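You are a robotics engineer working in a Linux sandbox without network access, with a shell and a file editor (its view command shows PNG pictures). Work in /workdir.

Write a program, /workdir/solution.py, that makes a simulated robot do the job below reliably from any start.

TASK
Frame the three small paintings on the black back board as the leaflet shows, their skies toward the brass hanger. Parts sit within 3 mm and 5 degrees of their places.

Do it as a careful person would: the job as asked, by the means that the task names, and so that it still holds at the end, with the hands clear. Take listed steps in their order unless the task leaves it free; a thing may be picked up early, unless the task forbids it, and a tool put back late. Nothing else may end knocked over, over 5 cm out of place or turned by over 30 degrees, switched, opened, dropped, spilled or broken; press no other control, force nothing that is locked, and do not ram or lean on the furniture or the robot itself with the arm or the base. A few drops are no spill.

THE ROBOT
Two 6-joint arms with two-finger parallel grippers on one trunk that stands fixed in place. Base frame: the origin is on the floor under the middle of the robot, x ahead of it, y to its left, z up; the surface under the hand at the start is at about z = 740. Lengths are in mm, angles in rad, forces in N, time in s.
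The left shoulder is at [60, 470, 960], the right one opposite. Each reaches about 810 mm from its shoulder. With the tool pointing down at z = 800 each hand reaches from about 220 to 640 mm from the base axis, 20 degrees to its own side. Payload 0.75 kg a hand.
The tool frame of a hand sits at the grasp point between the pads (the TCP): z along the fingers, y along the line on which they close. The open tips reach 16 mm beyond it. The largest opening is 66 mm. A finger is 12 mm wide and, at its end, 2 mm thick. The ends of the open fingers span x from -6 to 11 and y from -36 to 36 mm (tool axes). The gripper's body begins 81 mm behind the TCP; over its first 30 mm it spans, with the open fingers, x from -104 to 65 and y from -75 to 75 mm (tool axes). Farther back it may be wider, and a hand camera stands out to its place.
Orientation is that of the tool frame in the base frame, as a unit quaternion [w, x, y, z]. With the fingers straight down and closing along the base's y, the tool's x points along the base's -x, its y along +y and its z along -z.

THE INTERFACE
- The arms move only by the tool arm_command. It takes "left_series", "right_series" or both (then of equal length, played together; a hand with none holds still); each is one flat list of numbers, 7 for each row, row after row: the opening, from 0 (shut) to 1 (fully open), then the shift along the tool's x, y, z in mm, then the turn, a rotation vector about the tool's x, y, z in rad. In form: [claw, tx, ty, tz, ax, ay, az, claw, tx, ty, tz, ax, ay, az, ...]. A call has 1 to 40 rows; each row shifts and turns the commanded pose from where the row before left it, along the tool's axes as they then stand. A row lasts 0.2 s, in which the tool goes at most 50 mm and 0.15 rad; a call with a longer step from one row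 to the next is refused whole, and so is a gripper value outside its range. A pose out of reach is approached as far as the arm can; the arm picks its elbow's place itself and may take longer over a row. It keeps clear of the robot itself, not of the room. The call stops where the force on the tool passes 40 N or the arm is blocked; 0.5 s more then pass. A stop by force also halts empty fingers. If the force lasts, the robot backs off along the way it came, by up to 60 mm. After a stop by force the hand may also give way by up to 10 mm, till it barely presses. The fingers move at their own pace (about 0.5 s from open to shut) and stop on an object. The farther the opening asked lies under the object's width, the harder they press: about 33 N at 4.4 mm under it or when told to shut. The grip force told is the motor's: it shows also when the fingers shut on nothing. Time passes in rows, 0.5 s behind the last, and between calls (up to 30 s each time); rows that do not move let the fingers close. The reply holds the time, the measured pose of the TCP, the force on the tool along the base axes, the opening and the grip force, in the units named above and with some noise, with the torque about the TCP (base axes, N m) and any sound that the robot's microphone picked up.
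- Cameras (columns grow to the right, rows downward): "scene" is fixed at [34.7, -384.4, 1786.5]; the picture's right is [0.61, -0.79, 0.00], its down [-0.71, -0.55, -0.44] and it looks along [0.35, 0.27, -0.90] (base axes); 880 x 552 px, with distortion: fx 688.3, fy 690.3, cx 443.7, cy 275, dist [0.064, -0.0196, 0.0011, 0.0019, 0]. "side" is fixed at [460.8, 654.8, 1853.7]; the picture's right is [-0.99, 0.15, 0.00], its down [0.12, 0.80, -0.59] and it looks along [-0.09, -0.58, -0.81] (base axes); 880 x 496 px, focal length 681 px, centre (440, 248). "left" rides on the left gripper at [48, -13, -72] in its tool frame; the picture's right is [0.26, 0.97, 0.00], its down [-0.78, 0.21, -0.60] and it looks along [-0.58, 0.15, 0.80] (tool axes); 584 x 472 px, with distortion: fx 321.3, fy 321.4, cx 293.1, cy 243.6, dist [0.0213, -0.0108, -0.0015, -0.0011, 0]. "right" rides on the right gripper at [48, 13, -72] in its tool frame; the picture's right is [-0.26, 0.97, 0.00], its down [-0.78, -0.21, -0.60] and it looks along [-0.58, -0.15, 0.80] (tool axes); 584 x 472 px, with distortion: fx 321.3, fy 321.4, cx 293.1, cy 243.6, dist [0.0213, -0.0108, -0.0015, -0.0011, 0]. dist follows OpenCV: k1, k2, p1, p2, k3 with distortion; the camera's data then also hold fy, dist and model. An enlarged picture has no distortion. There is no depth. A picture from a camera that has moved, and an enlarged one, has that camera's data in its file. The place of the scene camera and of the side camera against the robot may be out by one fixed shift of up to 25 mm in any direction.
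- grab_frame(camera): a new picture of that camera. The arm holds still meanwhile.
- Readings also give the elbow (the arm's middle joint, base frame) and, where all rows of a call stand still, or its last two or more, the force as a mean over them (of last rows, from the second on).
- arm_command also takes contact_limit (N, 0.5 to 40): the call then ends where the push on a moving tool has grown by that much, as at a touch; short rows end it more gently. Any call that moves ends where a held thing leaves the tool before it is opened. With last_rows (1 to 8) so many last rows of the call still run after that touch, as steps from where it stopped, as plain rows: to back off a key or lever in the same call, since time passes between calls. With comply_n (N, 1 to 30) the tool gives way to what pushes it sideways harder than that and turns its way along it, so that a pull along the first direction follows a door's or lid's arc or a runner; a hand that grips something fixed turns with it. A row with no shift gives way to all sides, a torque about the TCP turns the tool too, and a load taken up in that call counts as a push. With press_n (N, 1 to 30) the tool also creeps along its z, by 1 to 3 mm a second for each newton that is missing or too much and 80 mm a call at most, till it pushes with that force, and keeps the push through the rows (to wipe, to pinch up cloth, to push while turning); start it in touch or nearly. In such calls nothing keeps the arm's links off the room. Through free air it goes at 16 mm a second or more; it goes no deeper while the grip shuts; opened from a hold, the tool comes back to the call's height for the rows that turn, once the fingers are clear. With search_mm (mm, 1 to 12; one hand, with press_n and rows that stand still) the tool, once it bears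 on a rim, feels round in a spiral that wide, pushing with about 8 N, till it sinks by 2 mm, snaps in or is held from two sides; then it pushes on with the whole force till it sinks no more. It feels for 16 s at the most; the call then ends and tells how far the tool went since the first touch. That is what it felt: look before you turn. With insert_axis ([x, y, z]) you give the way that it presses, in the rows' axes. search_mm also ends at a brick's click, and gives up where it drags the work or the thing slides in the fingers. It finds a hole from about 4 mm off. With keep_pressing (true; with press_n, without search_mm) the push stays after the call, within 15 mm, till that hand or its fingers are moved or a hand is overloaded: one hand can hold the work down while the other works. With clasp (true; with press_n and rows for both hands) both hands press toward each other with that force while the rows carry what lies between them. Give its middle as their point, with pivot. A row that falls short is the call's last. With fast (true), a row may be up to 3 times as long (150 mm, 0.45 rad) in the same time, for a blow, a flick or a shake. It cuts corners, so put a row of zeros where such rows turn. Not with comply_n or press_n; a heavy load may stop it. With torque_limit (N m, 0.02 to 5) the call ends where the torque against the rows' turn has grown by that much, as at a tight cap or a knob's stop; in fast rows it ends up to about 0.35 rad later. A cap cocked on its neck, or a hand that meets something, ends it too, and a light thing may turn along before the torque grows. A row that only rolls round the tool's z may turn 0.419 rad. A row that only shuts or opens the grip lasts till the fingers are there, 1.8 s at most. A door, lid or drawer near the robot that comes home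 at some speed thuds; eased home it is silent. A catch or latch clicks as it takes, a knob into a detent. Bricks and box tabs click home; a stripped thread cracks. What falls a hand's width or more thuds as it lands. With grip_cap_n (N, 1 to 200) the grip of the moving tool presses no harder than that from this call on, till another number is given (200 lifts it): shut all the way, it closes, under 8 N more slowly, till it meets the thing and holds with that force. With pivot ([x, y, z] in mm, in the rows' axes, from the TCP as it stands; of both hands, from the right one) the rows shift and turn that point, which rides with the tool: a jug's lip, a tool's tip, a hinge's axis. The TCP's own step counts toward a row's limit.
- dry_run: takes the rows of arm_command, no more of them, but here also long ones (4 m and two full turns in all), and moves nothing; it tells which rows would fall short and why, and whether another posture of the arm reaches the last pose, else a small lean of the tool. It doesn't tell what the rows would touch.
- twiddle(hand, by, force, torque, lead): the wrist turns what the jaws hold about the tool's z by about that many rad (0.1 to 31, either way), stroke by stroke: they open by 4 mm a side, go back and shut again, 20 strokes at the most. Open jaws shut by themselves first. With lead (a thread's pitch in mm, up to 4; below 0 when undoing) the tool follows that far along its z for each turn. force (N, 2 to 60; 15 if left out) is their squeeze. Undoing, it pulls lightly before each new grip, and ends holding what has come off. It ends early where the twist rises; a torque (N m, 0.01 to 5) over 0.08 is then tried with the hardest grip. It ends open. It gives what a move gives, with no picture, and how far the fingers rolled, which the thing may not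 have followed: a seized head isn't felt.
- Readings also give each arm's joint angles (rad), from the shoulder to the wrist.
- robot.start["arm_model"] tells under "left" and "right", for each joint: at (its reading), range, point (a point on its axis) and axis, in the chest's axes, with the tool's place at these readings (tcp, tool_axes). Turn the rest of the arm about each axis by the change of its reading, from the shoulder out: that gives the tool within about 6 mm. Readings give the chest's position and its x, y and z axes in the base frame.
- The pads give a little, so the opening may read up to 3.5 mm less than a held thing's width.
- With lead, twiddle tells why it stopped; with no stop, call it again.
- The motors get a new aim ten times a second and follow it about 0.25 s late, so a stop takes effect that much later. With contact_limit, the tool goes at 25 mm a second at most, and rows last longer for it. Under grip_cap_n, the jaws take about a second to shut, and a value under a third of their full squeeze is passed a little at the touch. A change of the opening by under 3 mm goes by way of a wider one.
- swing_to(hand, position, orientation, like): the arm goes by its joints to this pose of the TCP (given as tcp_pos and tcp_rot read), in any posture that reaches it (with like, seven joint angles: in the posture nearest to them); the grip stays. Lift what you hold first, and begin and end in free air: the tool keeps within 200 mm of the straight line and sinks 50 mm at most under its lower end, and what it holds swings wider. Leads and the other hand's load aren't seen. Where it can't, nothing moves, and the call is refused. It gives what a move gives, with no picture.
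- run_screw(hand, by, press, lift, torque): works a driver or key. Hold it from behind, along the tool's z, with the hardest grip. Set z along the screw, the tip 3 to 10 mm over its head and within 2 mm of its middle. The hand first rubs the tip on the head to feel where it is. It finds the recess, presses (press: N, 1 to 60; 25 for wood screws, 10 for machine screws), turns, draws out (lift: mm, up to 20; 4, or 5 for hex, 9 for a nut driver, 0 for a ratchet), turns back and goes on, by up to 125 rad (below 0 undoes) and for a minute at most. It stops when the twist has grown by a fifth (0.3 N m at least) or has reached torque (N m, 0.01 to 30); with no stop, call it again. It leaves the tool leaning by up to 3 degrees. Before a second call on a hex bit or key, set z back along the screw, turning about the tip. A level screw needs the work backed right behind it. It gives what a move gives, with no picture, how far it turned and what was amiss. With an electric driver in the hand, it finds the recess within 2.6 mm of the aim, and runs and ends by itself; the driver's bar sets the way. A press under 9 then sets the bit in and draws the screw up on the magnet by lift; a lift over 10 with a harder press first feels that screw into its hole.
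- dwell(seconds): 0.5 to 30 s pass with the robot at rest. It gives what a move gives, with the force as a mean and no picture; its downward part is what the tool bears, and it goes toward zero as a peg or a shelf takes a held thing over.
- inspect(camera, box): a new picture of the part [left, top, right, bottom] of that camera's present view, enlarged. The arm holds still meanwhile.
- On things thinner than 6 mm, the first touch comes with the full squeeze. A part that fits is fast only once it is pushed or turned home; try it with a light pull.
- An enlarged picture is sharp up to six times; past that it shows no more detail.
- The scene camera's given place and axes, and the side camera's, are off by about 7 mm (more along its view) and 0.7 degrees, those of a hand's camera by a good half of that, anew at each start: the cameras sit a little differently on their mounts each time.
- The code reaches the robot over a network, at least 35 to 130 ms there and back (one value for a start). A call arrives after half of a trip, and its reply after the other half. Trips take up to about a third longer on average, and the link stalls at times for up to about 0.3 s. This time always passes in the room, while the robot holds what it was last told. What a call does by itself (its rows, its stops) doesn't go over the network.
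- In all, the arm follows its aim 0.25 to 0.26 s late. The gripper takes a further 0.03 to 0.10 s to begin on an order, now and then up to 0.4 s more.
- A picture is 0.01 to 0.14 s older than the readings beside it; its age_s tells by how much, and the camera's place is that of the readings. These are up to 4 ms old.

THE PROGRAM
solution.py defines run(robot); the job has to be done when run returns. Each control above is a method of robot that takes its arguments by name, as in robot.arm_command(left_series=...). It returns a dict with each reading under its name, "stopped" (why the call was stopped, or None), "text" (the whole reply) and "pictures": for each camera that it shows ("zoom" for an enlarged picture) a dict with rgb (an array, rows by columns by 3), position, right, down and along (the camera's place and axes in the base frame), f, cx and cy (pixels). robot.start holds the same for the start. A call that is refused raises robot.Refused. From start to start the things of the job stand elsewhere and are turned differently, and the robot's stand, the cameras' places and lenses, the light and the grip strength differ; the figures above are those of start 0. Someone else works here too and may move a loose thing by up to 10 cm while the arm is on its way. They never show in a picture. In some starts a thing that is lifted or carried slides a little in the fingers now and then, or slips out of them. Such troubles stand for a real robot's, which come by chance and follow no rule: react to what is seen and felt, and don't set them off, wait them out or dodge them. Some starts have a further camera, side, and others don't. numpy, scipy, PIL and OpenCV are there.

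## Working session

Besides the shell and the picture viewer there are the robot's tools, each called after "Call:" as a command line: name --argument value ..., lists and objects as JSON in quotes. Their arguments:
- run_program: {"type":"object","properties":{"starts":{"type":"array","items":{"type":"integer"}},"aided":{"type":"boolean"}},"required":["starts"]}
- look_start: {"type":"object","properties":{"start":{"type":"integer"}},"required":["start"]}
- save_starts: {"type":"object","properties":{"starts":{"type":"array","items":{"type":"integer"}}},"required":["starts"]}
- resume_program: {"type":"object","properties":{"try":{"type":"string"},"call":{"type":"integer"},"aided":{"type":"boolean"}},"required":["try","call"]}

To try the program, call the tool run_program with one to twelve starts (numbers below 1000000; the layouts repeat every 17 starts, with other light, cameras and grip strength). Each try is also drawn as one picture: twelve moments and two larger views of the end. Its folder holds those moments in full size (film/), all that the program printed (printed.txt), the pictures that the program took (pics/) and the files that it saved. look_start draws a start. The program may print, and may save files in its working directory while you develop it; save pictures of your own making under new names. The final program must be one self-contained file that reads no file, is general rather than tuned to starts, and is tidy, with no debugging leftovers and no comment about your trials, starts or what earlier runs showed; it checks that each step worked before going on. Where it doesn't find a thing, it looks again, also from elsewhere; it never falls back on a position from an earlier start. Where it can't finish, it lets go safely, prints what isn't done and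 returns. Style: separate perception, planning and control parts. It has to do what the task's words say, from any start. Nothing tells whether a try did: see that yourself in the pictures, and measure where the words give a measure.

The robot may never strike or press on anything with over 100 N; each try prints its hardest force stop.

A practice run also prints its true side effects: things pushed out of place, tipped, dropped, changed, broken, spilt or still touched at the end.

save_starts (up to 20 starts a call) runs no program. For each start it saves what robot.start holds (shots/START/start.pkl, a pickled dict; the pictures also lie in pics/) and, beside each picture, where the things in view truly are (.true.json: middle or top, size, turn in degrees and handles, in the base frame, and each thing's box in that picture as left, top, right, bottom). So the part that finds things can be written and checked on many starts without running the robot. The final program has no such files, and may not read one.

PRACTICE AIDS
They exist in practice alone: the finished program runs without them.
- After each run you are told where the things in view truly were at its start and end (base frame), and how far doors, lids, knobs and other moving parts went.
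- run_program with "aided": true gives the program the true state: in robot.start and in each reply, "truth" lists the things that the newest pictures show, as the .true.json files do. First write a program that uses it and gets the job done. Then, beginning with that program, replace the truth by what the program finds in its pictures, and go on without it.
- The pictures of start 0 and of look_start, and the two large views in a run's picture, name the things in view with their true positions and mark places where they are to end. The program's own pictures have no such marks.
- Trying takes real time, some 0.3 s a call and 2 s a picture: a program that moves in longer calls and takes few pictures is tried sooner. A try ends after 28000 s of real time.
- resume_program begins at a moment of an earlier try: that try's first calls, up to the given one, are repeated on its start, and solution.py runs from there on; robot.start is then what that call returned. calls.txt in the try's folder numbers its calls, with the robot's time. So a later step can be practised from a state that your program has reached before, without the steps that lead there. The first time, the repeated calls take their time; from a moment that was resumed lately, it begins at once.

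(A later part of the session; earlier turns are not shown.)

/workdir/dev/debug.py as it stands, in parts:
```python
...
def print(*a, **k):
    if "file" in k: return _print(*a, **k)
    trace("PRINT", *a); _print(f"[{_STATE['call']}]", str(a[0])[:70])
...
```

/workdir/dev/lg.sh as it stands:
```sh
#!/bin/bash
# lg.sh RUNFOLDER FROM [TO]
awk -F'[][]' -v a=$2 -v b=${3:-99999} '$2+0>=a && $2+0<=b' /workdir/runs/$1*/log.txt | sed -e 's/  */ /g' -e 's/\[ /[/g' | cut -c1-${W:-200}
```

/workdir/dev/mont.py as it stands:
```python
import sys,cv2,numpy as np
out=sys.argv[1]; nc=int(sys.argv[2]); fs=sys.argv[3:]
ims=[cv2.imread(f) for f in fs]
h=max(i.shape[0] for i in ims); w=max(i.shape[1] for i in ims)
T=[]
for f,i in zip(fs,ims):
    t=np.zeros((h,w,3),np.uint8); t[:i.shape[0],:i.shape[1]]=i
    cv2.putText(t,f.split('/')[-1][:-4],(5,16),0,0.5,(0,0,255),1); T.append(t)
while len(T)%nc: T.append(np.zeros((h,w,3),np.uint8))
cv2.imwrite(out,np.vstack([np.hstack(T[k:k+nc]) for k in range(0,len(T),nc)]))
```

```bash
cd /workdir && W=260 dev/lg.sh 024_start38 300 400
```

```text
[300] fit right back sup 0.99 wk 0.99 n 188 lk 0.89 v 0.24 d [-0.57 0.49 -0.56 0.35 -0.16 0.04]
[300] surprise 5 sd [0.48 0.46 0.14 0.04 0.04 0.09] err [-3.6 1.6 -0.1 -0. 0.1 -0.7]
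[300] fit right long * sup 0.98 wk 0.98 n 154 lk 0.72 v 0.62 d [0.12 -0.19 -0.63 -0.34 -0.22 0.03]
[300] surprise 2 sd [0.55 0.23 0.25 0.6 0.14 0.07] err [3. -2.4 0.9 -0. 0.2 -0.2]
[301] mv r n3 to [413. -98. 808.] miss [3. -2.8 -2.3] dq [-46 -39 189 -1 -155 -40] e [-6.4 5.9 -2.6 -4.6 -0.4 -3.1]
[302] mv r n2 to [413. -98. 799.] miss [0.4 -0.4 -1.3] dq [6 9 7 5 -19 3] e [-2.3 6. -6.8 3.2 6.8 -3. ]
[303] fit right back sup 0.95 wk 0.89 n 77 lk 0.85 v 0.14 d [0.04 0.42 0.03 0.27 -0.33 0.09]
[303] surprise 4 sd [0.48 0.46 0.14 0.04 0.04 0.08] err [-3.6 1.5 -0.1 -0. 0.1 -0.7]
[303] fit right long * sup 0.95 wk 0.95 n 157 lk 0.78 v 0.62 d [0.13 -0.17 0.03 -0.42 0.1 0.06]
[303] surprise 1 sd [0.53 0.2 0.22 0.53 0.12 0.05] err [2.7 -1.9 1.2 -0.2 0.2 -0.7]
[307] creep True 4 z 767.0 -0.1,-0.4,8.4/1 -0.2,0.1,6.0/1 -0.5,0.2,3.5/1 -0.4,0.5,1.2/1 -0.6,0.2,-1.6/-0
[308] fit right back sup 0.95 wk 0.89 n 85 lk 0.83 v 0.12 d [0.08 -0.02 -0.27 0.22 -0.19 0.08]
[308] surprise 2 sd [0.48 0.46 0.14 0.04 0.04 0.08] err [-3.6 1.5 -0.1 -0. 0.1 -0.7]
[308] fit right long * sup 0.96 wk 0.96 n 159 lk 0.78 v 0.62 d [0.1 -0.12 0.05 -0.32 0.09 0.06]
[308] surprise 1 sd [0.52 0.18 0.19 0.48 0.11 0.05] err [3.1 -1.6 1. 0.1 -0.1 -0.7]
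[316] creep True 8 z 751.0 -0.8,-0.1,14.1/0 -1.3,-0.7,12.5/-1 -1.7,-0.7,10.5/-3 -1.0,-0.7,9.6/-0 -0.3,-0.9,9.0/-1 0.1,-0.3,6.1/-0 0.5,0.0,5.7/-2 0.4,-0.1,3.0/-2 0.5,-0.2,0.5/-2
[316] down 1 [0.49 -0.21 0.54 -0.19 0.2 -0.1 ]
[318] fit right back sup 0.95 wk 0.95 n 93 lk 0.76 v 0.12 d [-0.1 0.16 -0.24 0.15 -0.22 0.11]
[318] surprise 3 sd [0.47 0.46 0.14 0.04 0.04 0.08] err [-3.6 1.5 -0.1 -0. 0. -0.7]
[318] fit right long * sup 0.96 wk 0.96 n 159 lk 0.76 v 0.62 d [0.09 -0.08 0.13 -0.23 -0.22 0.08]
[318] surprise 3 sd [0.51 0.17 0.18 0.45 0.1 0.04] err [3.3 -1.7 0.1 -0.2 0. -0.8]
[318] push 0.4 [0.41 -0.27 0.24 -0.18 0.06 -0.07]
[321] mv r n12 to [415. -98. 803.] miss [-0.5 -0.4 0.1] dq [0 -54 -9 -1 62 2] e [-0.2 0. -0.5 0.8 4. -1.3]
[322] mv r n3 to [415. -97. 861.] miss [1. -2.1 -2. ] dq [7 -78 -64 -15 146 19] e [-2.9 4. -0.1 -3.6 2.1 -0.3]
[323] fit right back sup 0.98 wk 0.98 n 258 lk 0.89 v 0.38 d [-0.17 0.28 0.05 0.43 -0.1 0.04]
[323] surprise 4 sd [0.47 0.46 0.13 0.04 0.04 0.08] err [-3.7 1.5 -0.1 -0. 0. -0.7]
[323] fit right long sup 1.00 wk 1.00 n 98 lk 0.87 v 0.66 d [-0.41 -0.08 1.99 -0.53 0.26 0.04]
[323] SEAT right long moulding True shift 0.2
[323] MOVE long moulding right lean -18 off 22 cost 4.6 place
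[324] mv r n23 to [317. -332. 882.] miss [0.8 0.9 3.7] dq [-518 -737 1089 418 -405 -2329] e [-5.4 -16.3 7.3 19.5 -7.6 -16.1]
[325] fit right long sup 1.00 wk 1.00 n 63 lk 0.86 v 0.60 d [0.14 -0.7 1.41 -0.06 0.07 -0.03]
[325] surprise 2 sd [0.82 0.73 0.15 0.05 0.05 0.17] err [1. 2.7 -0. 0. 0. 0.3]
[325] fit right back sup 0.99 wk 0.98 n 160 lk 0.84 v 0.91 d [-0.51 0.79 -0.04 0.12 0.05 0.13]
[325] surprise 1 sd [0.45 0.44 0.13 0.04 0.04 0.08] err [-3.7 1.6 -0.1 -0. 0.1 -0.7]
[326] mv r n4 to [317. -331. 802.] miss [0. -0. -0.8] dq [6 258 70 170 -273 -223] e [4. 3.2 -3.3 -13.6 0.1 13.1]
[327] fit right long sup 1.00 wk 1.00 n 70 lk 0.81 v 0.71 d [0.8 -0.22 1.48 0.04 -0.42 -0.07]
[327] surprise 5 sd [0.72 0.62 0.14 0.05 0.05 0.13] err [1. 2.4 0. 0. -0. 0.3]
[328] mv r n2 to [317. -331. 786.] miss [-0.5 0.7 0.1] dq [-7 52 9 73 -49 -84] e [2.8 -1. 1.6 2.8 -1.5 -1.3]
[339] creep True 11 z 763.0 -0.5,0.7,23.1/-1 -0.5,-0.3,20.4/-1 -1.6,-0.3,17.3/1 -1.9,-0.7,14.5/2 -2.5,-0.7,13.3/3 -1.9,-0.9,11.6/3 -0.4,-0.2,10.4/1 1.4,-1.1,7.9/10 1.3,-0.0,6.2/9 1.4,0.6,3.2/5 1.6,0.2,1.2/10 1.0,1.6,-0.2/3
[341] fit right long * sup 0.95 wk 0.95 n 114 lk 0.75 v 0.67 d [0.14 0.09 0.26 -0.08 -0.17 0.28]
[341] surprise 0 sd [0.59 0.16 0.31 0.43 0.18 0.11] err [0.3 2.2 0.4 -0.3 -0.1 -0.6]
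[342] mv r n3 to [317. -329. 817.] miss [0.2 -0.2 0.3] dq [-1 -195 -11 -210 163 240] e [-1.9 -3.2 4.6 8.6 -6.5 -11.7]
[343] mv r n22 to [387. 12. 817.] miss [-2.1 -2.6 -7.7] dq [758 753 -1356 -832 498 2862] e [0.9 15.5 -5.5 2.3 13.3 -8. ]
[344] mv r n2 to [387. 12. 843.] miss [-3. -1. -4.6] dq [-1 -51 -16 5 41 -10] e [0.8 4.9 4. 9.6 2.7 -9.5]
[345] fit right back sup 0.96 wk 0.96 n 182 lk 0.89 v 0.30 d [-0.09 0.08 -0.4 0.28 -0.12 0.07]
[345] surprise 2 sd [0.44 0.42 0.13 0.04 0.04 0.08] err [-3.7 1.6 -0.1 0. 0.1 -0.7]
[345] fit right long * sup 0.87 wk 0.17 n 121 lk 0.69 v 0.68 d [-0.1 -0.2 -0.17 0.85 -1.13 -0.03]
[345] fit right long * sup 0.90 wk 0.90 n 123 lk 0.71 v 0.66 d [2.54 -0.04 -0.49 1.15 -1.58 -0.13]
[345] surprise 67 sd [2.3 0.19 0.23 0.39 0.15 0.1 ] err [8.2 2.5 7.7 0.8 -1.2 -0.3]
[346] mv r n3 to [398. 48. 807.] miss [0.1 -0.1 0.4] dq [13 222 -322 -7 80 1] e [0.3 4.7 -10.8 -0.7 10.3 -0.8]
[347] mv r n2 to [398. 48. 798.] miss [-0.4 0.7 -1.8] dq [0 7 17 -1 -28 6] e [0.5 -1.7 9.7 0.7 -13.1 3. ]
[348] fit right back sup 1.00 wk 1.00 n 122 lk 0.91 v 0.18 d [-0.21 -0.07 -0.13 -0.16 -0.14 -0.02]
[348] surprise 1 sd [0.43 0.4 0.13 0.04 0.04 0.08] err [-3.7 1.5 -0.1 0. 0.1 -0.7]
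[348] fit right long * sup 0.96 wk 0.96 n 121 lk 0.75 v 0.63 d [-2.36 0.24 -0.49 0.12 -0.11 -0.01]
[348] surprise 2 sd [1.73 0.13 0.19 0.29 0.14 0.08] err [7.6 2.3 4.1 -0.2 0.2 0.4]
[351] creep True 3 z 767.0 -0.4,-0.9,8.2/1 0.2,-0.7,5.5/1 1.1,1.1,1.9/-1 0.7,0.7,-1.0/-1
[352] fit right back sup 0.98 wk 0.97 n 131 lk 0.90 v 0.18 d [0.31 0.17 0.07 -0.14 -0.12 0.05]
[352] surprise 3 sd [0.43 0.4 0.13 0.04 0.04 0.08] err [-3.7 1.6 -0.1 0. 0. -0.7]
[352] fit right long * sup 0.93 wk 0.93 n 123 lk 0.77 v 0.63 d [-1.31 -0.02 0.14 0.23 -0.31 -0.08]
[352] surprise 2 sd [1.51 0.12 0.17 0.28 0.12 0.06] err [7.4 2. 5. 0.5 -0.2 0.3]
[360] creep False 8 z 751.0 0.5,0.7,15.1/-1 0.2,-0.3,15.1/-1 -0.1,-0.6,13.6/-1 -0.4,-2.0,13.3/-5 -0.5,-2.0,11.8/-3 -0.5,-2.0,11.8/-3 -0.3,-1.1,11.9/5 -0.2,-1.0,11.8/3 -0.2,-0.7,11.9/3
[370] creep False 10 z 751.0 -2.2,-0.7,11.9/3 -1.7,0.5,11.7/1 -1.5,1.0,11.6/3 -1.5,1.1,11.6/2 -1.4,1.1,11.6/2 -1.4,1.1,11.6/1 -1.4,1.2,11.7/0 -0.8,1.9,11.8/-3 -0.5,2.0,11.7/-4 -0.5,1.9,11.7/-6 -0.6,1.2,11.7/-11
[380] creep False 10 z 751.0 3.4,1.2,11.7/-11 3.5,0.5,11.8/-6 2.6,-1.9,11.7/1 2.4,-2.1,11.7/2 2.4,-2.2,11.7/2 2.3,-2.3,11.7/2 2.2,-2.3,11.8/2 2.3,-2.1,11.9/5 2.3,-1.5,11.7/11 2.4,-1.5,11.7/11 2.3,-1.4,11.7/11
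[383] creep False 3 z 751.0 0.3,-2.9,11.7/11 0.2,-2.9,12.0/10 0.1,-2.2,11.7/3 0.6,0.6,11.9/-4
[393] creep False 10 z 751.0 0.6,3.6,11.9/-4 0.5,3.5,11.8/-4 0.5,3.5,11.8/-4 -1.1,2.5,11.6/-7 -1.6,2.1,11.6/-9 -1.7,2.1,11.6/-9 -2.6,0.4,11.6/-11 -2.7,0.3,11.6/-11 -2.6,0.3,11.7/-11 -2.7,0.3,11.7/-11 -2.7,0.4,11.7/-11
[393] down 1 [-2.65 -1.15 11.73 -0.56 0.81 -0.65]
[395] fit right back sup 1.00 wk 0.99 n 126 lk 0.90 v 0.16 d [0.12 0.09 -0.18 -0.03 -0.19 0.11]
[395] surprise 2 sd [0.42 0.4 0.13 0.04 0.04 0.08] err [-3.7 1.6 -0.1 0. 0. -0.7]
[395] fit right long * sup 0.95 wk 0.95 n 117 lk 0.75 v 0.63 d [-1.48 0.2 -0.23 0.16 -0.1 0.1 ]
[395] surprise 2 sd [1.36 0.1 0.15 0.23 0.12 0.06] err [7.2 2.2 1.6 -0.5 0.9 -0.2]
[395] push 13.8 [-2.81 -0.92 11.75 -0.48 0.85 -0.55]
[396] mv r n2 to [400. 49. 814.] miss [-2.6 -2.4 -5.7] dq [0 -42 -18 7 58 -19] e [0.3 -1.7 20.5 4.6 -8.2 -1.6]
[397] mv r n3 to [399. 12. 842.] miss [1.9 -2.6 0.8] dq [-33 -190 252 2 -68 -22] e [-6.1 -11. 18.5 1.6 -14.2 3.6]
[398] fit right back sup 0.97 wk 0.97 n 180 lk 0.90 v 0.29 d [-0.04 0.2 -0.68 0.3 -0.06 0.05]
[398] surprise 3 sd [0.42 0.39 0.13 0.04 0.04 0.07] err [-3.7 1.6 -0.1 0. 0. -0.7]
[398] fit right long * sup 0.90 wk 0.84 n 127 lk 0.70 v 0.63 d [-1.61 -0.01 0.14 0.19 -0.2 -0.01]
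[398] surprise 1 sd [1.26 0.09 0.14 0.23 0.11 0.05] err [6.4 2.1 3.7 -0.4 0.1 0. ]
[399] mv r n3 to [397. 48. 807.] miss [-1.3 0.3 1.5] dq [40 211 -290 1 91 10] e [2.5 -1.5 -2.2 -0.5 6.6 11.5]
[400] mv r n2 to [397. 48. 798.] miss [3.7 -1.2 0.3] dq [-2 14 8 -2 -24 -6] e [-5. 5.6 -11.3 -3.5 5.6 -3.7]
```

```bash
cd /workdir && ls runs/024_start38 | tr '\n' ' '; python3 dev/mont.py v/a.png 2 runs/024_start38/fit_345.jpg runs/024_start38/fit_348.jpg runs/024_start38/fit_460.jpg runs/024_start38/fit_469.jpg
```

```text
calls.txt film film.png fit_005.jpg fit_006.jpg fit_007.jpg fit_008.jpg fit_009.jpg fit_010.jpg fit_011.jpg fit_012.jpg fit_013.jpg fit_014.jpg fit_015.jpg fit_018.jpg fit_020.jpg fit_022.jpg fit_027.jpg fit_029.jpg fit_031.jpg fit_033.jpg fit_035.jpg fit_049.jpg fit_052.jpg fit_071.jpg fit_072.jpg fit_073.jpg fit_074.jpg fit_075.jpg fit_076.jpg fit_077.jpg fit_078.jpg fit_079.jpg fit_082.jpg fit_084.jpg fit_096.jpg fit_099.jpg fit_115.jpg fit_117.jpg fit_133.jpg fit_139.jpg fit_141.jpg fit_153.jpg fit_157.jpg fit_160.jpg fit_162.jpg fit_175.jpg fit_180.jpg fit_184.jpg fit_186.jpg fit_198.jpg fit_202.jpg fit_205.jpg fit_211.jpg fit_224.jpg fit_229.jpg fit_231.jpg fit_233.jpg fit_247.jpg fit_252.jpg fit_255.jpg fit_257.jpg fit_268.jpg fit_273.jpg fit_280.jpg fit_282.jpg fit_295.jpg fit_300.jpg fit_303.jpg fit_308.jpg fit_318.jpg fit_323.jpg fit_325.jpg fit_327.jpg fit_341.jpg fit_345.jpg fit_348.jpg fit_352.jpg fit_395.jpg fit_398.jpg fit_401.jpg fit_408.jpg fit_457.jpg fit_460.jpg fit_463.jpg fit_469.jpg fit_518.jpg fit_522.jpg fit_538.jpg fit_539.jpg fit_540.jpg fit_541.jpg fit_545.jpg fit_547.jpg fit_560.jpg fit_564.jpg fit_567.jpg fit_574.jpg fit_600.jpg fit_605.jpg fit_607.jpg fit_609.jpg fit_621.jpg fit_628.jpg fit_629.jpg fit_630.jpg fit_631.jpg fit_632.jpg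 fit_633.jpg fit_634.jpg fit_635.jpg fit_637.jpg fit_638.jpg fit_639.jpg fit_640.jpg fit_641.jpg fit_642.jpg fit_644.jpg fit_646.jpg fit_650.jpg fit_652.jpg fit_654.jpg fit_656.jpg fit_658.jpg fit_660.jpg fit_662.jpg fit_664.jpg fit_676.jpg fit_680.jpg fit_683.jpg fit_688.jpg fit_699.jpg fit_704.jpg fit_710.jpg fit_711.jpg fit_712.jpg fit_713.jpg fit_714.jpg fit_715.jpg fit_716.jpg fit_718.jpg fit_719.jpg fit_720.jpg fit_721.jpg fit_722.jpg fit_723.jpg fit_725.jpg fit_727.jpg fit_731.jpg fit_733.jpg fit_735.jpg fit_737.jpg fit_739.jpg fit_741.jpg log.txt pics printed.txt snaps.pkl solution.py 
```

View /workdir/v/a.png

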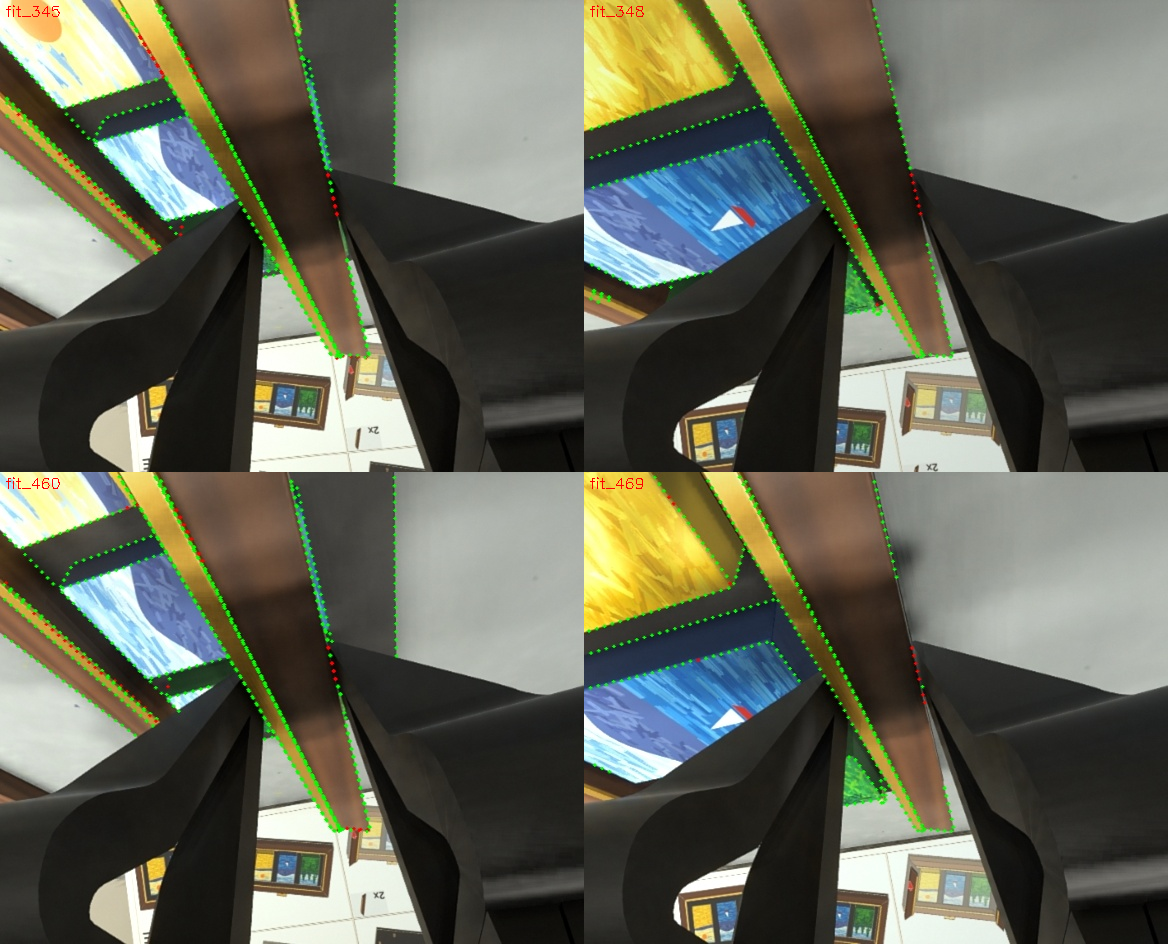

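```bash
cd /workdir && W=150 dev/lg.sh 024_start38 400 625 | grep -v "  *mv \| mv \|creep\|back sup\|0.04 0.04 0.0" | head -90; sed -n 340,346p runs/024_start38/calls.txt | cut -c1-250
```

```text
[401] fit right long * sup 0.94 wk 0.94 n 126 lk 0.76 v 0.63 d [-0.88 0.03 0.12 0.16 0. 0.03]
[401] surprise 1 sd [1.17 0.09 0.13 0.22 0.1 0.05] err [6.8 1.6 3.2 0.3 0.4 0.2]
[408] fit right long * sup 0.96 wk 0.96 n 108 lk 0.73 v 0.63 d [-0.72 0.14 -0.2 0.07 0.16 0.06]
[408] surprise 1 sd [1.11 0.08 0.12 0.21 0.1 0.04] err [6.7 2.3 2.5 0.3 0.4 0.3]
[455] down 1 [-2.16 -0.16 11.51 0.19 0.56 0.06]
[457] fit right long * sup 0.96 wk 0.96 n 116 lk 0.75 v 0.63 d [-0.67 0.2 -0.17 0.1 0.18 0.16]
[457] surprise 4 sd [1.05 0.08 0.12 0.2 0.09 0.04] err [5.8 2. 1.7 0.4 0.7 -0.5]
[457] push 13.3 [-2.21 -0.03 11.79 0.41 0.64 0.11]
[460] fit right long * sup 0.90 wk 0.28 n 128 lk 0.71 v 0.63 d [-0.67 0.01 0.27 0.21 -0.06 -0.02]
[460] fit right long * sup 0.92 wk 0.83 n 128 lk 0.69 v 0.65 d [-4.96 0.12 0.26 0.59 -0.09 -0.02]
[460] surprise 8 sd [1. 0.08 0.11 0.2 0.09 0.04] err [6. 2.3 3. -0.2 -0.3 -0.3]
[463] fit right long * sup 0.97 wk 0.97 n 134 lk 0.75 v 0.63 d [-0.75 0.1 0.14 0.11 0.31 0.01]
[463] surprise 6 sd [0.95 0.08 0.1 0.2 0.09 0.04] err [5.4 1.7 1.8 -0.2 0.2 -0.4]
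[469] fit right long * sup 0.96 wk 0.96 n 110 lk 0.77 v 0.63 d [-0.71 0.02 0.34 0.18 0.13 -0.01]
[469] surprise 3 sd [0.92 0.07 0.1 0.2 0.08 0.04] err [5.4 1.8 2.7 0.3 -0. 0.4]
[516] down 1 [1.48 -3.51 11.97 -0.4 0.58 0.09]
[518] fit right long * sup 0.97 wk 0.97 n 136 lk 0.76 v 0.63 d [-0.67 0.16 0.1 0.16 -0.05 -0.07]
[518] surprise 1 sd [0.89 0.07 0.1 0.19 0.08 0.03] err [5.4 2. 1.4 -0.2 0.8 0.4]
[518] push 13.3 [1.22 -3.38 11.53 -0.18 0.74 0.07]
[519] PRINT Setback: the long moulding does not go into its place.
[522] fit right long * sup 0.89 wk 0.89 n 126 lk 0.65 v 0.63 d [-0.74 -0.01 0.24 -0. 0.21 -0.07]
[522] surprise 4 sd [0.86 0.07 0.09 0.19 0.08 0.03] err [5.7 1.6 1.9 -0.9 0.1 -0.5]
[538] fit scene fores sup 0.99 wk 0.98 n 75 lk 0.86 v 1.00 d [-0.06 0.02 -0.56 0.12 -0.17 -0.01]
[538] SEAT scene forest painting True shift 0.2
[538] fit scene lake sup 0.99 wk 0.98 n 74 lk 0.90 v 1.00 d [-0.25 -0.01 -0.76 0.13 -0.17 -0.03]
[538] SEAT scene lake painting True shift 0.2
[538] fit scene field sup 0.99 wk 0.98 n 78 lk 0.84 v 1.00 d [0.2 0.62 -0.26 0.71 0.18 -0.03]
[538] SEAT scene field painting True shift 0.6
[538] fit scene long sup 0.97 wk 0.97 n 99 lk 0.80 v 1.00 d [0.36 0.25 0.3 -0.17 -0.04 0.01]
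[538] SEAT scene long moulding True shift 0.4
[539] fit scene long sup 1.00 wk 0.99 n 220 lk 0.68 v 1.00 d [-8.96 0.18 1.84 -0.26 0.01 -0.2 ]
[539] surprise 36 sd [0.49 0.4 0.21 0.07 0.07 0.11] err [-2.7 2.5 0. -0. 0. 0.2]
[540] fit scene short sup 0.99 wk 0.99 n 163 lk 0.88 v 1.00 d [0.64 -0.02 1.35 -0.13 -0.15 -0. ]
[540] surprise 1 sd [0.49 0.46 0.14 0.05 0.05 0.08] err [-3. 2.1 0. -0. -0. -0.1]
[541] fit scene short sup 0.99 wk 0.99 n 168 lk 0.77 v 1.00 d [-0.46 0.12 1.25 0.18 0.09 0. ]
[541] surprise 1 sd [0.52 0.42 0.14 0.05 0.05 0.08] err [2. -1.7 0. 0. 0. -0.1]
[541] MOVE long moulding right lean 18 off 27 cost 4.6 place
[545] fit right long sup 0.96 wk 0.96 n 91 lk 0.64 v 0.72 d [0.4 -0.47 1.73 -0.21 -0.15 0.08]
[545] surprise 3 sd [0.48 0.4 0.21 0.07 0.07 0.1 ] err [-2.5 2.4 0.1 -0. -0. 0.2]
[547] fit right long sup 1.00 wk 1.00 n 121 lk 0.70 v 0.63 d [-0.47 -0.3 1.82 -0.25 0.06 0.1 ]
[547] surprise 5 sd [0.48 0.4 0.2 0.07 0.07 0.09] err [-2.5 2.4 0.2 -0. -0. 0.2]
[560] fit right long * sup 0.97 wk 0.97 n 148 lk 0.64 v 0.47 d [-0.25 -0.32 0.62 -1.31 0.18 0.78]
[560] surprise 3 sd [0.5 0.28 0.37 0.72 0.23 0.09] err [-1.7 2.1 0.5 -0.8 0.1 -0.5]
[564] fit right long * sup 0.89 wk 0.83 n 131 lk 0.60 v 0.47 d [-0.12 -0.04 -0.39 -0.19 -0.38 -0.03]
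[564] surprise 1 sd [0.47 0.24 0.31 0.64 0.19 0.07] err [-3.2 1.9 1.5 0.7 -0. -0.5]
[567] fit right long * sup 0.96 wk 0.83 n 154 lk 0.63 v 0.47 d [0.05 -0.17 0.08 -0.45 0.01 0.01]
[567] surprise 0 sd [0.44 0.22 0.27 0.6 0.17 0.06] err [-3.6 1.9 1.9 0.2 0.1 -0.5]
[574] fit right long * sup 0.97 wk 0.83 n 155 lk 0.66 v 0.47 d [0.03 -0.1 0.12 -0.32 0.02 -0.03]
[574] surprise 0 sd [0.42 0.21 0.25 0.57 0.15 0.05] err [-3.7 2.2 2.3 0.6 -0.4 0.3]
[598] down 1 [-0.87 0.36 1.48 0.03 0.22 -0.01]
[600] fit right long * sup 0.95 wk 0.83 n 155 lk 0.64 v 0.47 d [0.06 -0.03 0.16 -0.25 -0.08 -0.17]
[600] surprise 4 sd [0.41 0.2 0.23 0.54 0.14 0.04] err [-3.9 1.8 1.1 0.3 0.2 0.4]
[600] push 1.6 [-0.03 0.01 1.28 0.3 0.11 0.04]
[605] fit right long sup 1.00 wk 1.00 n 114 lk 0.60 v 0.69 d [-0.59 -0.04 2.84 -0.82 0.01 -0.08]
[605] SEAT right long moulding True shift 0.4
[605] MOVE short moulding right lean 0 off 3 cost 3.0 place
[607] fit right short sup 1.00 wk 1.00 n 66 lk 0.68 v 0.74 d [-0.08 -0. 1.11 -0.18 -0.04 -0.09]
[607] surprise 1 sd [0.45 0.43 0.14 0.05 0.05 0.07] err [-2.6 2.4 0.1 -0. -0. -0.1]
[609] fit right short sup 1.00 wk 1.00 n 93 lk 0.76 v 0.76 d [-0.59 -0.03 0.95 -0.19 0.12 -0.06]
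[609] surprise 2 sd [0.44 0.42 0.14 0.05 0.05 0.07] err [-2.7 2.4 0.1 -0. -0. -0.1]
[621] fit right short* sup 0.98 wk 0.98 n 145 lk 0.68 v 0.66 d [0.13 -0.1 -0.25 -1.22 -0.19 -0.07]
[621] surprise 1 sd [0.5 0.27 0.31 0.69 0.23 0.1 ] err [-1.6 2.3 -0. -0.6 -0.2 0.1]
[623] STOPPED stopped in row 18 (right hand): the held thing left the tool; the commanded pose is now the measured one t: 897.3
[623] PRINT Setback: the right arm was stopped: stopped in row 18 (right hand): the held thing left the tool; the commanded pose is now the measured o
340 566.7 s arm_command
341 566.8 s grab_frame
342 568.4 s arm_command
343 576.0 s arm_command
344 577.3 s arm_command
345 577.4 s grab_frame
346 579.2 s arm_command
```

```bash
cd /workdir && cat > dev/s2.py <<'E'
# in-hand slides seen in all logs: surprises of held parts
import glob,re
for f in sorted(glob.glob('/workdir/runs/02[2-9]*/log.txt')+glob.glob('/workdir/runs/03*/log.txt')):
    L=open(f).read().split('\n')
    for i,l in enumerate(L):
        if '*' in l and 'fit' in l and i+1<len(L) and 'surprise' in L[i+1]:
            s=float(L[i+1].split('surprise')[1].split()[0])
            if s>20: print(f.split('/')[-2],re.sub(' +',' ',l)[:130],'S',s)
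        if 'STOPPED' in l: print(f.split('/')[-2],l[:100])
E
python3 dev/s2.py
```

```text
022_start19 [63] fit right lake * sup 0.96 wk 0.89 n 104 lk 0.70 v 0.89 d [ 0.19 -0.09 -5.88 -0.29 -0.83 -0.01] S 375.0
022_start19 [378] fit right long * sup 0.78 wk 0.78 n 125 lk 0.64 v 0.51 d [ 0.14 -1.68 1.33 -4.83 -0.86 0.26] S 30.0
022_start19 [382] fit right long * sup 0.80 wk 0.80 n 121 lk 0.77 v 0.53 d [-0.77 0.97 -0.36 2.46 0.1 -0.03] S 33.0
022_start19 [452] fit right long * sup 0.79 wk 0.80 n 104 lk 0.70 v 0.52 d [ 1.38 -0.25 6.36 0.99 -0.73 -0.55] S 235.0
022_start19 [504] fit right long * sup 0.75 wk 0.75 n 97 lk 0.73 v 0.52 d [ 0.29 0.2 0.41 -0.07 -0.8 0.18] S 30.0
022_start19 [507] fit right long * sup 0.77 wk 0.77 n 120 lk 0.80 v 0.52 d [-0.33 0.01 0.51 -0.12 -0.91 0.12] S 24.0
022_start19 [510] fit right long * sup 0.68 wk 0.68 n 99 lk 0.75 v 0.52 d [-0.21 0.26 -0.49 0.66 1.23 -0.02] S 44.0
022_start19 [517] fit right long * sup 0.72 wk 0.72 n 93 lk 0.74 v 0.51 d [ 2.23 0.16 -0.16 -0.06 -0.73 0.41] S 51.0
022_start19 [635] fit right long * sup 0.78 wk 0.69 n 122 lk 0.70 v 0.60 d [ 0.48 -0.21 0.67 0.2 -0.7 0.11] S 29.0
022_start19 [678] fit right long * sup 0.78 wk 0.78 n 135 lk 0.62 v 0.58 d [3.2 0.41 4.75 0.45 0.6 0.62] S 262.0
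022_start19 [739] fit right long * sup 0.79 wk 0.79 n 136 lk 0.66 v 0.59 d [-2.13 0.73 1.05 1.29 1.54 -0.7 ] S 122.0
022_start19 [849] STOPPED stopped in row 3 (right hand): the held thing left the tool; the commanded pose is now
022_start31 [108] fit left lake * sup 0.70 wk 0.59 n 82 lk 0.59 v 0.92 d [-0.03 -0.28 -3.83 -1.76 0.5 0.39] S 116.0
022_start31 [412] fit right long * sup 0.84 wk 0.69 n 134 lk 0.81 v 0.60 d [ 0.14 -0.79 -3.38 -1.4 -0.55 0.07] S 52.0
022_start31 [491] fit right long * sup 0.90 wk 0.33 n 95 lk 0.69 v 0.59 d [-0.01 -0.15 0.44 -0.06 1.33 -0.02] S 27.0
022_start31 [557] fit right long * sup 0.91 wk 0.33 n 97 lk 0.68 v 0.60 d [-1.55 -0.11 0.63 -0.26 1.24 -0.55] S 90.0
022_start31 [749] fit right long * sup 0.79 wk 0.69 n 142 lk 0.73 v 0.60 d [ 0.33 0.11 0.77 1.06 -0.45 -0.26] S 36.0
022_start31 [807] fit right long * sup 0.88 wk 0.69 n 131 lk 0.80 v 0.62 d [ 0.27 -0.33 0.71 -0.03 0.27 -0.4 ] S 23.0
022_start31 [857] fit right long * sup 0.78 wk 0.69 n 144 lk 0.72 v 0.61 d [ 0.26 0.1 1.13 0.64 -0.25 -0.09] S 25.0
022_start31 [860] fit right long * sup 0.79 wk 0.69 n 110 lk 0.74 v 0.61 d [ 0.18 0.02 0.51 0.45 -0.72 -0.04] S 25.0
022_start31 [879] fit right long * sup 0.84 wk 0.69 n 127 lk 0.80 v 0.62 d [ 0.11 -0.19 0.56 -0.21 0.92 -0.16] S 28.0
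022_start31 [916] fit right long * sup 0.78 wk 0.69 n 131 lk 0.67 v 0.60 d [ 0.33 -0.17 1.35 0.04 -0.2 1.1 ] S 160.0
022_start31 [920] fit right long * sup 0.85 wk 0.69 n 159 lk 0.76 v 0.61 d [ 0.54 0.4 1.32 0.29 -0.22 -0.29] S 23.0
022_start31 [976] fit right long * sup 0.87 wk 0.81 n 131 lk 0.78 v 0.53 d [-0.06 -0.27 0.33 -0.15 1.04 0.33] S 43.0
022_start31 [1104] fit right long * sup 0.84 wk 0.81 n 122 lk 0.79 v 0.53 d [ 0.18 -0.18 0.79 -0.25 0.95 0.03] S 25.0
022_start31 [1147] fit right long * sup 0.86 wk 0.81 n 149 lk 0.77 v 0.54 d [ 0.37 0.21 1.22 0.45 -0.13 -0.17] S 22.0
022_start31 [1208] fit right long * sup 0.87 wk 0.81 n 131 lk 0.77 v 0.66 d [-0.06 -0.13 -0.49 -0.02 1.26 -0.07] S 48.0
022_start31 [1264] fit right long * sup 0.88 wk 0.70 n 129 lk 0.68 v 0.66 d [ 4.3 -0.02 0.86 -0.14 -0.15 0.21] S 27.0
022_start31 [1267] fit right long * sup 0.78 wk 0.79 n 111 lk 0.76 v 0.66 d [ 2. 0.02 0.5 0.05 -0.69 -0.07] S 27.0
022_start31 [1322] fit right long * sup 0.85 wk 0.81 n 140 lk 0.71 v 0.68 d [ 0.32 -0.35 0.98 0.69 -0.03 -1.12] S 147.0
022_start31 [1347] fit right long * sup 0.87 wk 0.81 n 134 lk 0.79 v 0.69 d [-0.89 0.1 -0. -0.2 1.51 0.27] S 92.0
022_start31 [1560] fit right long * sup 0.86 wk 0.86 n 112 lk 0.79 v 0.60 d [-0.06 -0.09 -1.05 0.09 0.88 -0.07] S 33.0
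022_start31 [1610] fit right long * sup 0.85 wk 0.85 n 113 lk 0.78 v 0.60 d [-0.02 -0.18 -0.38 -0.07 0.83 -0.02] S 25.0
022_start31 [1714] fit right long * sup 0.86 wk 0.83 n 110 lk 0.71 v 0.61 d [ 0.24 -0.31 0.54 -0.01 -0.12 0.29] S 22.0
022_start31 [1778] fit right long * sup 0.85 wk 0.80 n 118 lk 0.77 v 0.45 d [-0.08 -0.57 0.92 -0.18 1.36 0.52] S 75.0
022_start31 [1827] fit right long * sup 0.81 wk 0.81 n 128 lk 0.71 v 0.45 d [ 2.09 0.3 0.87 0.63 -0.36 -0.21] S 30.0
022_start31 [1908] fit right long * sup 0.84 wk 0.80 n 120 lk 0.77 v 0.45 d [-0.09 -0.29 1.04 -0.45 0.97 0.08] S 26.0
022_start31 [2009] fit right long * sup 0.89 wk 0.83 n 144 lk 0.79 v 0.75 d [-0.02 -0.14 -0.69 0.06 1.21 -0.11] S 53.0
022_start31 [2099] fit right long * sup 0.88 wk 0.83 n 140 lk 0.78 v 0.73 d [0.67 0.03 0.21 0.17 1.03 0.02] S 34.0
022_start31 [2131] fit right long * sup 0.88 wk 0.66 n 142 lk 0.71 v 0.74 d [ 1.32 -0.27 1.3 -0.19 0.37 -0.05] S 25.0
022_start31 [2134] fit right long * sup 0.78 wk 0.75 n 116 lk 0.78 v 0.73 d [ 0.89 0.04 0.84 0.56 -0.48 -0. ] S 25.0
022_start31 [2137] fit right long * sup 0.95 wk 0.83 n 155 lk 0.81 v 0.75 d [ 6.11 -0.07 1.17 0.11 0.53 -0.08] S 40.0
022_start31 [2152] fit right long * sup 0.88 wk 0.83 n 146 lk 0.79 v 0.74 d [-1.49 0.09 0.27 -0.17 1.38 -0.03] S 68.0
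022_start31 [2216] fit right long * sup 0.79 wk 0.79 n 98 lk 0.74 v 0.72 d [ 4.16 0.22 0.95 -0.19 -0.33 0.28] S 35.0
022_start31 [2220] fit right long * sup 0.87 wk 0.75 n 169 lk 0.77 v 0.73 d [ 2.29 0.24 1.73 -0.06 0.32 0.05] S 30.0
022_start31 [2302] fit right long * sup 0.90 wk 0.90 n 93 lk 0.79 v 0.75 d [ 4.81 -0.27 -2.69 0.56 -3.91 0.39] S 537.0
022_start31 [2356] fit right long * sup 0.94 wk 0.95 n 110 lk 0.67 v 0.73 d [-0.76 -0.7 0.48 0.63 -0.03 1.14] S 108.0
022_start31 [2379] fit right long * sup 0.93 wk 0.93 n 107 lk 0.64 v 0.76 d [-7.48 0.65 0.63 -0.02 0.32 -0.78] S 114.0
022_start31 [2449] fit right long * sup 0.91 wk 0.91 n 100 lk 0.66 v 0.79 d [-1.02 0.75 0.78 -0.14 0.15 -0.82] S 84.0
022_start31 [2485] fit right long * sup 0.96 wk 0.96 n 106 lk 0.68 v 0.76 d [ 2.63 -0.64 0.69 -0.08 -0.78 0.57] S 59.0
022_start31 [2489] fit right long * sup 0.71 wk 0.51 n 67 lk 0.54 v 0.74 d [ 4.06 -0.01 -3.17 0.78 -5.16 0.09] S 466.0
022_start31 [2534] STOPPED stopped in row 13 (right hand): the held thing left the tool; the commanded pose is n
023_start34 [165] fit left lake * sup 0.93 wk 0.92 n 134 lk 0.69 v 0.91 d [ 0.24 -0.06 0.58 -0.39 -1.93 0.04] S 200.0
023_start34 [215] fit left lake * sup 0.95 wk 0.94 n 133 lk 0.72 v 0.91 d [-0.06 0.02 0.41 0.15 0.74 -0.07] S 37.0
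023_start34 [320] fit right long * sup 0.81 wk 0.69 n 121 lk 0.82 v 0.59 d [ 0.12 0.67 1.18 1.28 0.11 -0.41] S 26.0
023_start34 [348] fit right long * sup 0.77 wk 0.77 n 122 lk 0.81 v 0.53 d [-0.62 0.88 -0.37 1.9 0.18 0.08] S 30.0
023_start34 [351] fit right long * sup 0.90 wk 0.81 n 130 lk 0.78 v 0.53 d [-0.39 1.11 -0.46 2.68 0.29 0.13] S 79.0
023_start34 [372] fit right long * sup 0.97 wk 0.91 n 112 lk 0.78 v 0.54 d [ 0.75 -0.18 0.07 0.3 0.7 -0.48] S 35.0
023_start34 [420] fit right short* sup 0.93 wk 0.93 n 127 lk 0.82 v 0.67 d [ 0.33 -0.11 1.21 -0.24 0.17 -0.77] S 56.0
023_start35 [52] fit right long * sup 0.91 wk 0.86 n 163 lk 0.87 v 0.57 d [ 0.6 -0.93 -0.93 -2.08 -0.17 0.05] S 35.0
023_start35 [160] fit left field* sup 0.97 wk 0.96 n 89 lk 0.79 v 0.79 d [ 3.03 0.15 -0.34 0.08 0.5 0.03] S 163.0
023_start35 [369] fit right long * sup 0.84 wk 0.83 n 139 lk 0.71 v 0.60 d [ 0.49 -0.84 -0.69 -1.73 -0.04 0.07] S 25.0
023_start35 [399] fit right long * sup 0.83 wk 0.78 n 136 lk 0.78 v 0.60 d [-0.01 -0.38 -0.3 -0.79 1.17 0.14] S 62.0
023_start35 [535] fit right short* sup 0.93 wk 0.93 n 141 lk 0.67 v 0.62 d [-0.63 1.05 -1.41 2.39 0.72 -0.06] S 80.0
023_start35 [542] fit right short* sup 0.91 wk 0.91 n 133 lk 0.66 v 0.61 d [ 0.63 0.23 0.54 0.74 -2.88 0.3 ] S 86.0
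023_start35 [573] fit right short* sup 0.94 wk 0.94 n 136 lk 0.62 v 0.62 d [-1.22 0.02 0.41 0.39 0.33 -0.36] S 24.0
023_start36 [269] fit right long * sup 0.95 wk 0.69 n 151 lk 0.77 v 0.60 d [ 0.12 0.39 0.82 0.52 0.59 -0.45] S 23.0
023_start36 [290] fit right long * sup 0.75 wk 0.75 n 116 lk 0.62 v 0.46 d [ 0.33 -1.89 1.46 -5.16 -0.72 -0.55] S 34.0
023_start36 [295] fit right long * sup 0.83 wk 0.82 n 127 lk 0.78 v 0.47 d [-1.4 1.26 -0.38 2.97 -0.33 -0.05] S 65.0
023_start36 [356] fit right short* sup 0.79 wk 0.79 n 115 lk 0.71 v 0.68 d [ 2.95 -0.01 0.52 0.22 -5.12 -0.52] S 755.0
023_start37 [271] fit right long * sup 0.72 wk 0.73 n 107 lk 0.75 v 0.66 d [ 5.1 -0.29 2.85 -1.77 1.81 -0.21] S 37.0
023_start37 [273] STOPPED stopped in row 1 (right hand): the held thing left the tool; the commanded pose is now
023_start37 [371] fit right short* sup 0.96 wk 0.96 n 126 lk 0.86 v 0.64 d [ 1.84 -0.13 -0.06 0.13 -4.38 -0.13] S 317.0
024_start38 [202] fit left field* sup 0.92 wk 0.74 n 87 lk 0.71 v 0.81 d [-2.24 0.09 -0.11 0.24 0.09 -0.06] S 61.0
024_start38 [224] fit left field* sup 0.93 wk 0.91 n 91 lk 0.72 v 0.82 d [ 0.52 -0.08 1.27 -0.14 1.97 -0.28] S 74.0
024_start38 [345] fit right long * sup 0.90 wk 0.90 n 123 lk 0.71 v 0.66 d [ 2.54 -0.04 -0.49 1.15 -1.58 -0.13] S 67.0
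024_start38 [623] STOPPED stopped in row 18 (right hand): the held thing left the tool; the commanded pose is no
024_start39 [267] fit left field* sup 0.84 wk 0.60 n 86 lk 0.44 v 0.83 d [-2.82 0.39 -0.01 1.58 0.61 0. ] S 24.0
024_start39 [398] fit right long * sup 0.95 wk 0.95 n 160 lk 0.76 v 0.61 d [-0.1 -0.06 0.21 -0.39 1.01 0.16] S 44.0
024_start39 [526] fit right short* sup 0.95 wk 0.95 n 75 lk 0.71 v 0.65 d [ 2.32 0.16 0.78 0.88 -3.83 0.67] S 391.0
024_start40 [81] fit left fores* sup 0.73 wk 0.63 n 82 lk 0.72 v 0.90 d [-0.29 -0.23 -3.18 0.25 -0.96 -0.18] S 86.0
024_start40 [95] fit left fores* sup 0.93 wk 0.90 n 105 lk 0.71 v 0.89 d [ 0.47 -0.04 0.24 -0.23 -1.72 -0.18] S 46.0
024_start40 [220] STOPPED stopped in row 1 (left hand): the held thing left the tool; the commanded pose is now 
024_start40 [256] fit left long * sup 0.88 wk 0.82 n 116 lk 0.83 v 0.67 d [-0.2 0.78 -0.33 1.96 -0.39 -0.09] S 44.0
024_start40 [263] fit left long * sup 0.89 wk 0.90 n 118 lk 0.83 v 0.67 d [-1.27 0.36 -0.2 1.46 -0.22 -0.02] S 22.0
024_start40 [386] fit right short* sup 0.86 wk 0.86 n 118 lk 0.82 v 0.65 d [ 2.01 -0.07 0.08 0.02 -4.28 -0.27] S 406.0
024_start40 [464] fit left short* sup 0.97 wk 0.97 n 59 lk 0.84 v 0.60 d [-0.06 -0.84 0.01 0.03 -0.94 0.43] S 41.0
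024_start40 [482] fit left short* sup 0.93 wk 0.73 n 62 lk 0.81 v 0.60 d [-1.19 0.7 -0.98 0.51 0.55 -0.86] S 85.0
024_start41 [163] fit left lake * sup 0.91 wk 0.88 n 101 lk 0.73 v 0.88 d [ 0.49 -0.04 -3.68 -0.35 -0.02 0.11] S 162.0
024_start41 [320] fit right long * sup 0.91 wk 0.91 n 137 lk 0.78 v 0.55 d [-0.44 0.71 -0.51 1.5 0.13 0.15] S 27.0
024_start53 [232] fit right long * sup 0.99 wk 0.99 n 151 lk 0.79 v 0.61 d [-0.02 0.19 -2.65 0.64 0.04 -0.14] S 42.0
024_start53 [289] fit right long * sup 0.97 wk 0.97 n 150 lk 0.80 v 0.60 d [ 1.25 0.01 -0.09 0.08 -0.83 0.08] S 34.0
024_start53 [292] fit right long * sup 0.99 wk 0.99 n 157 lk 0.79 v 0.61 d [ 0.99 -0.23 -0.76 -0.29 -0.83 0.06] S 28.0
```

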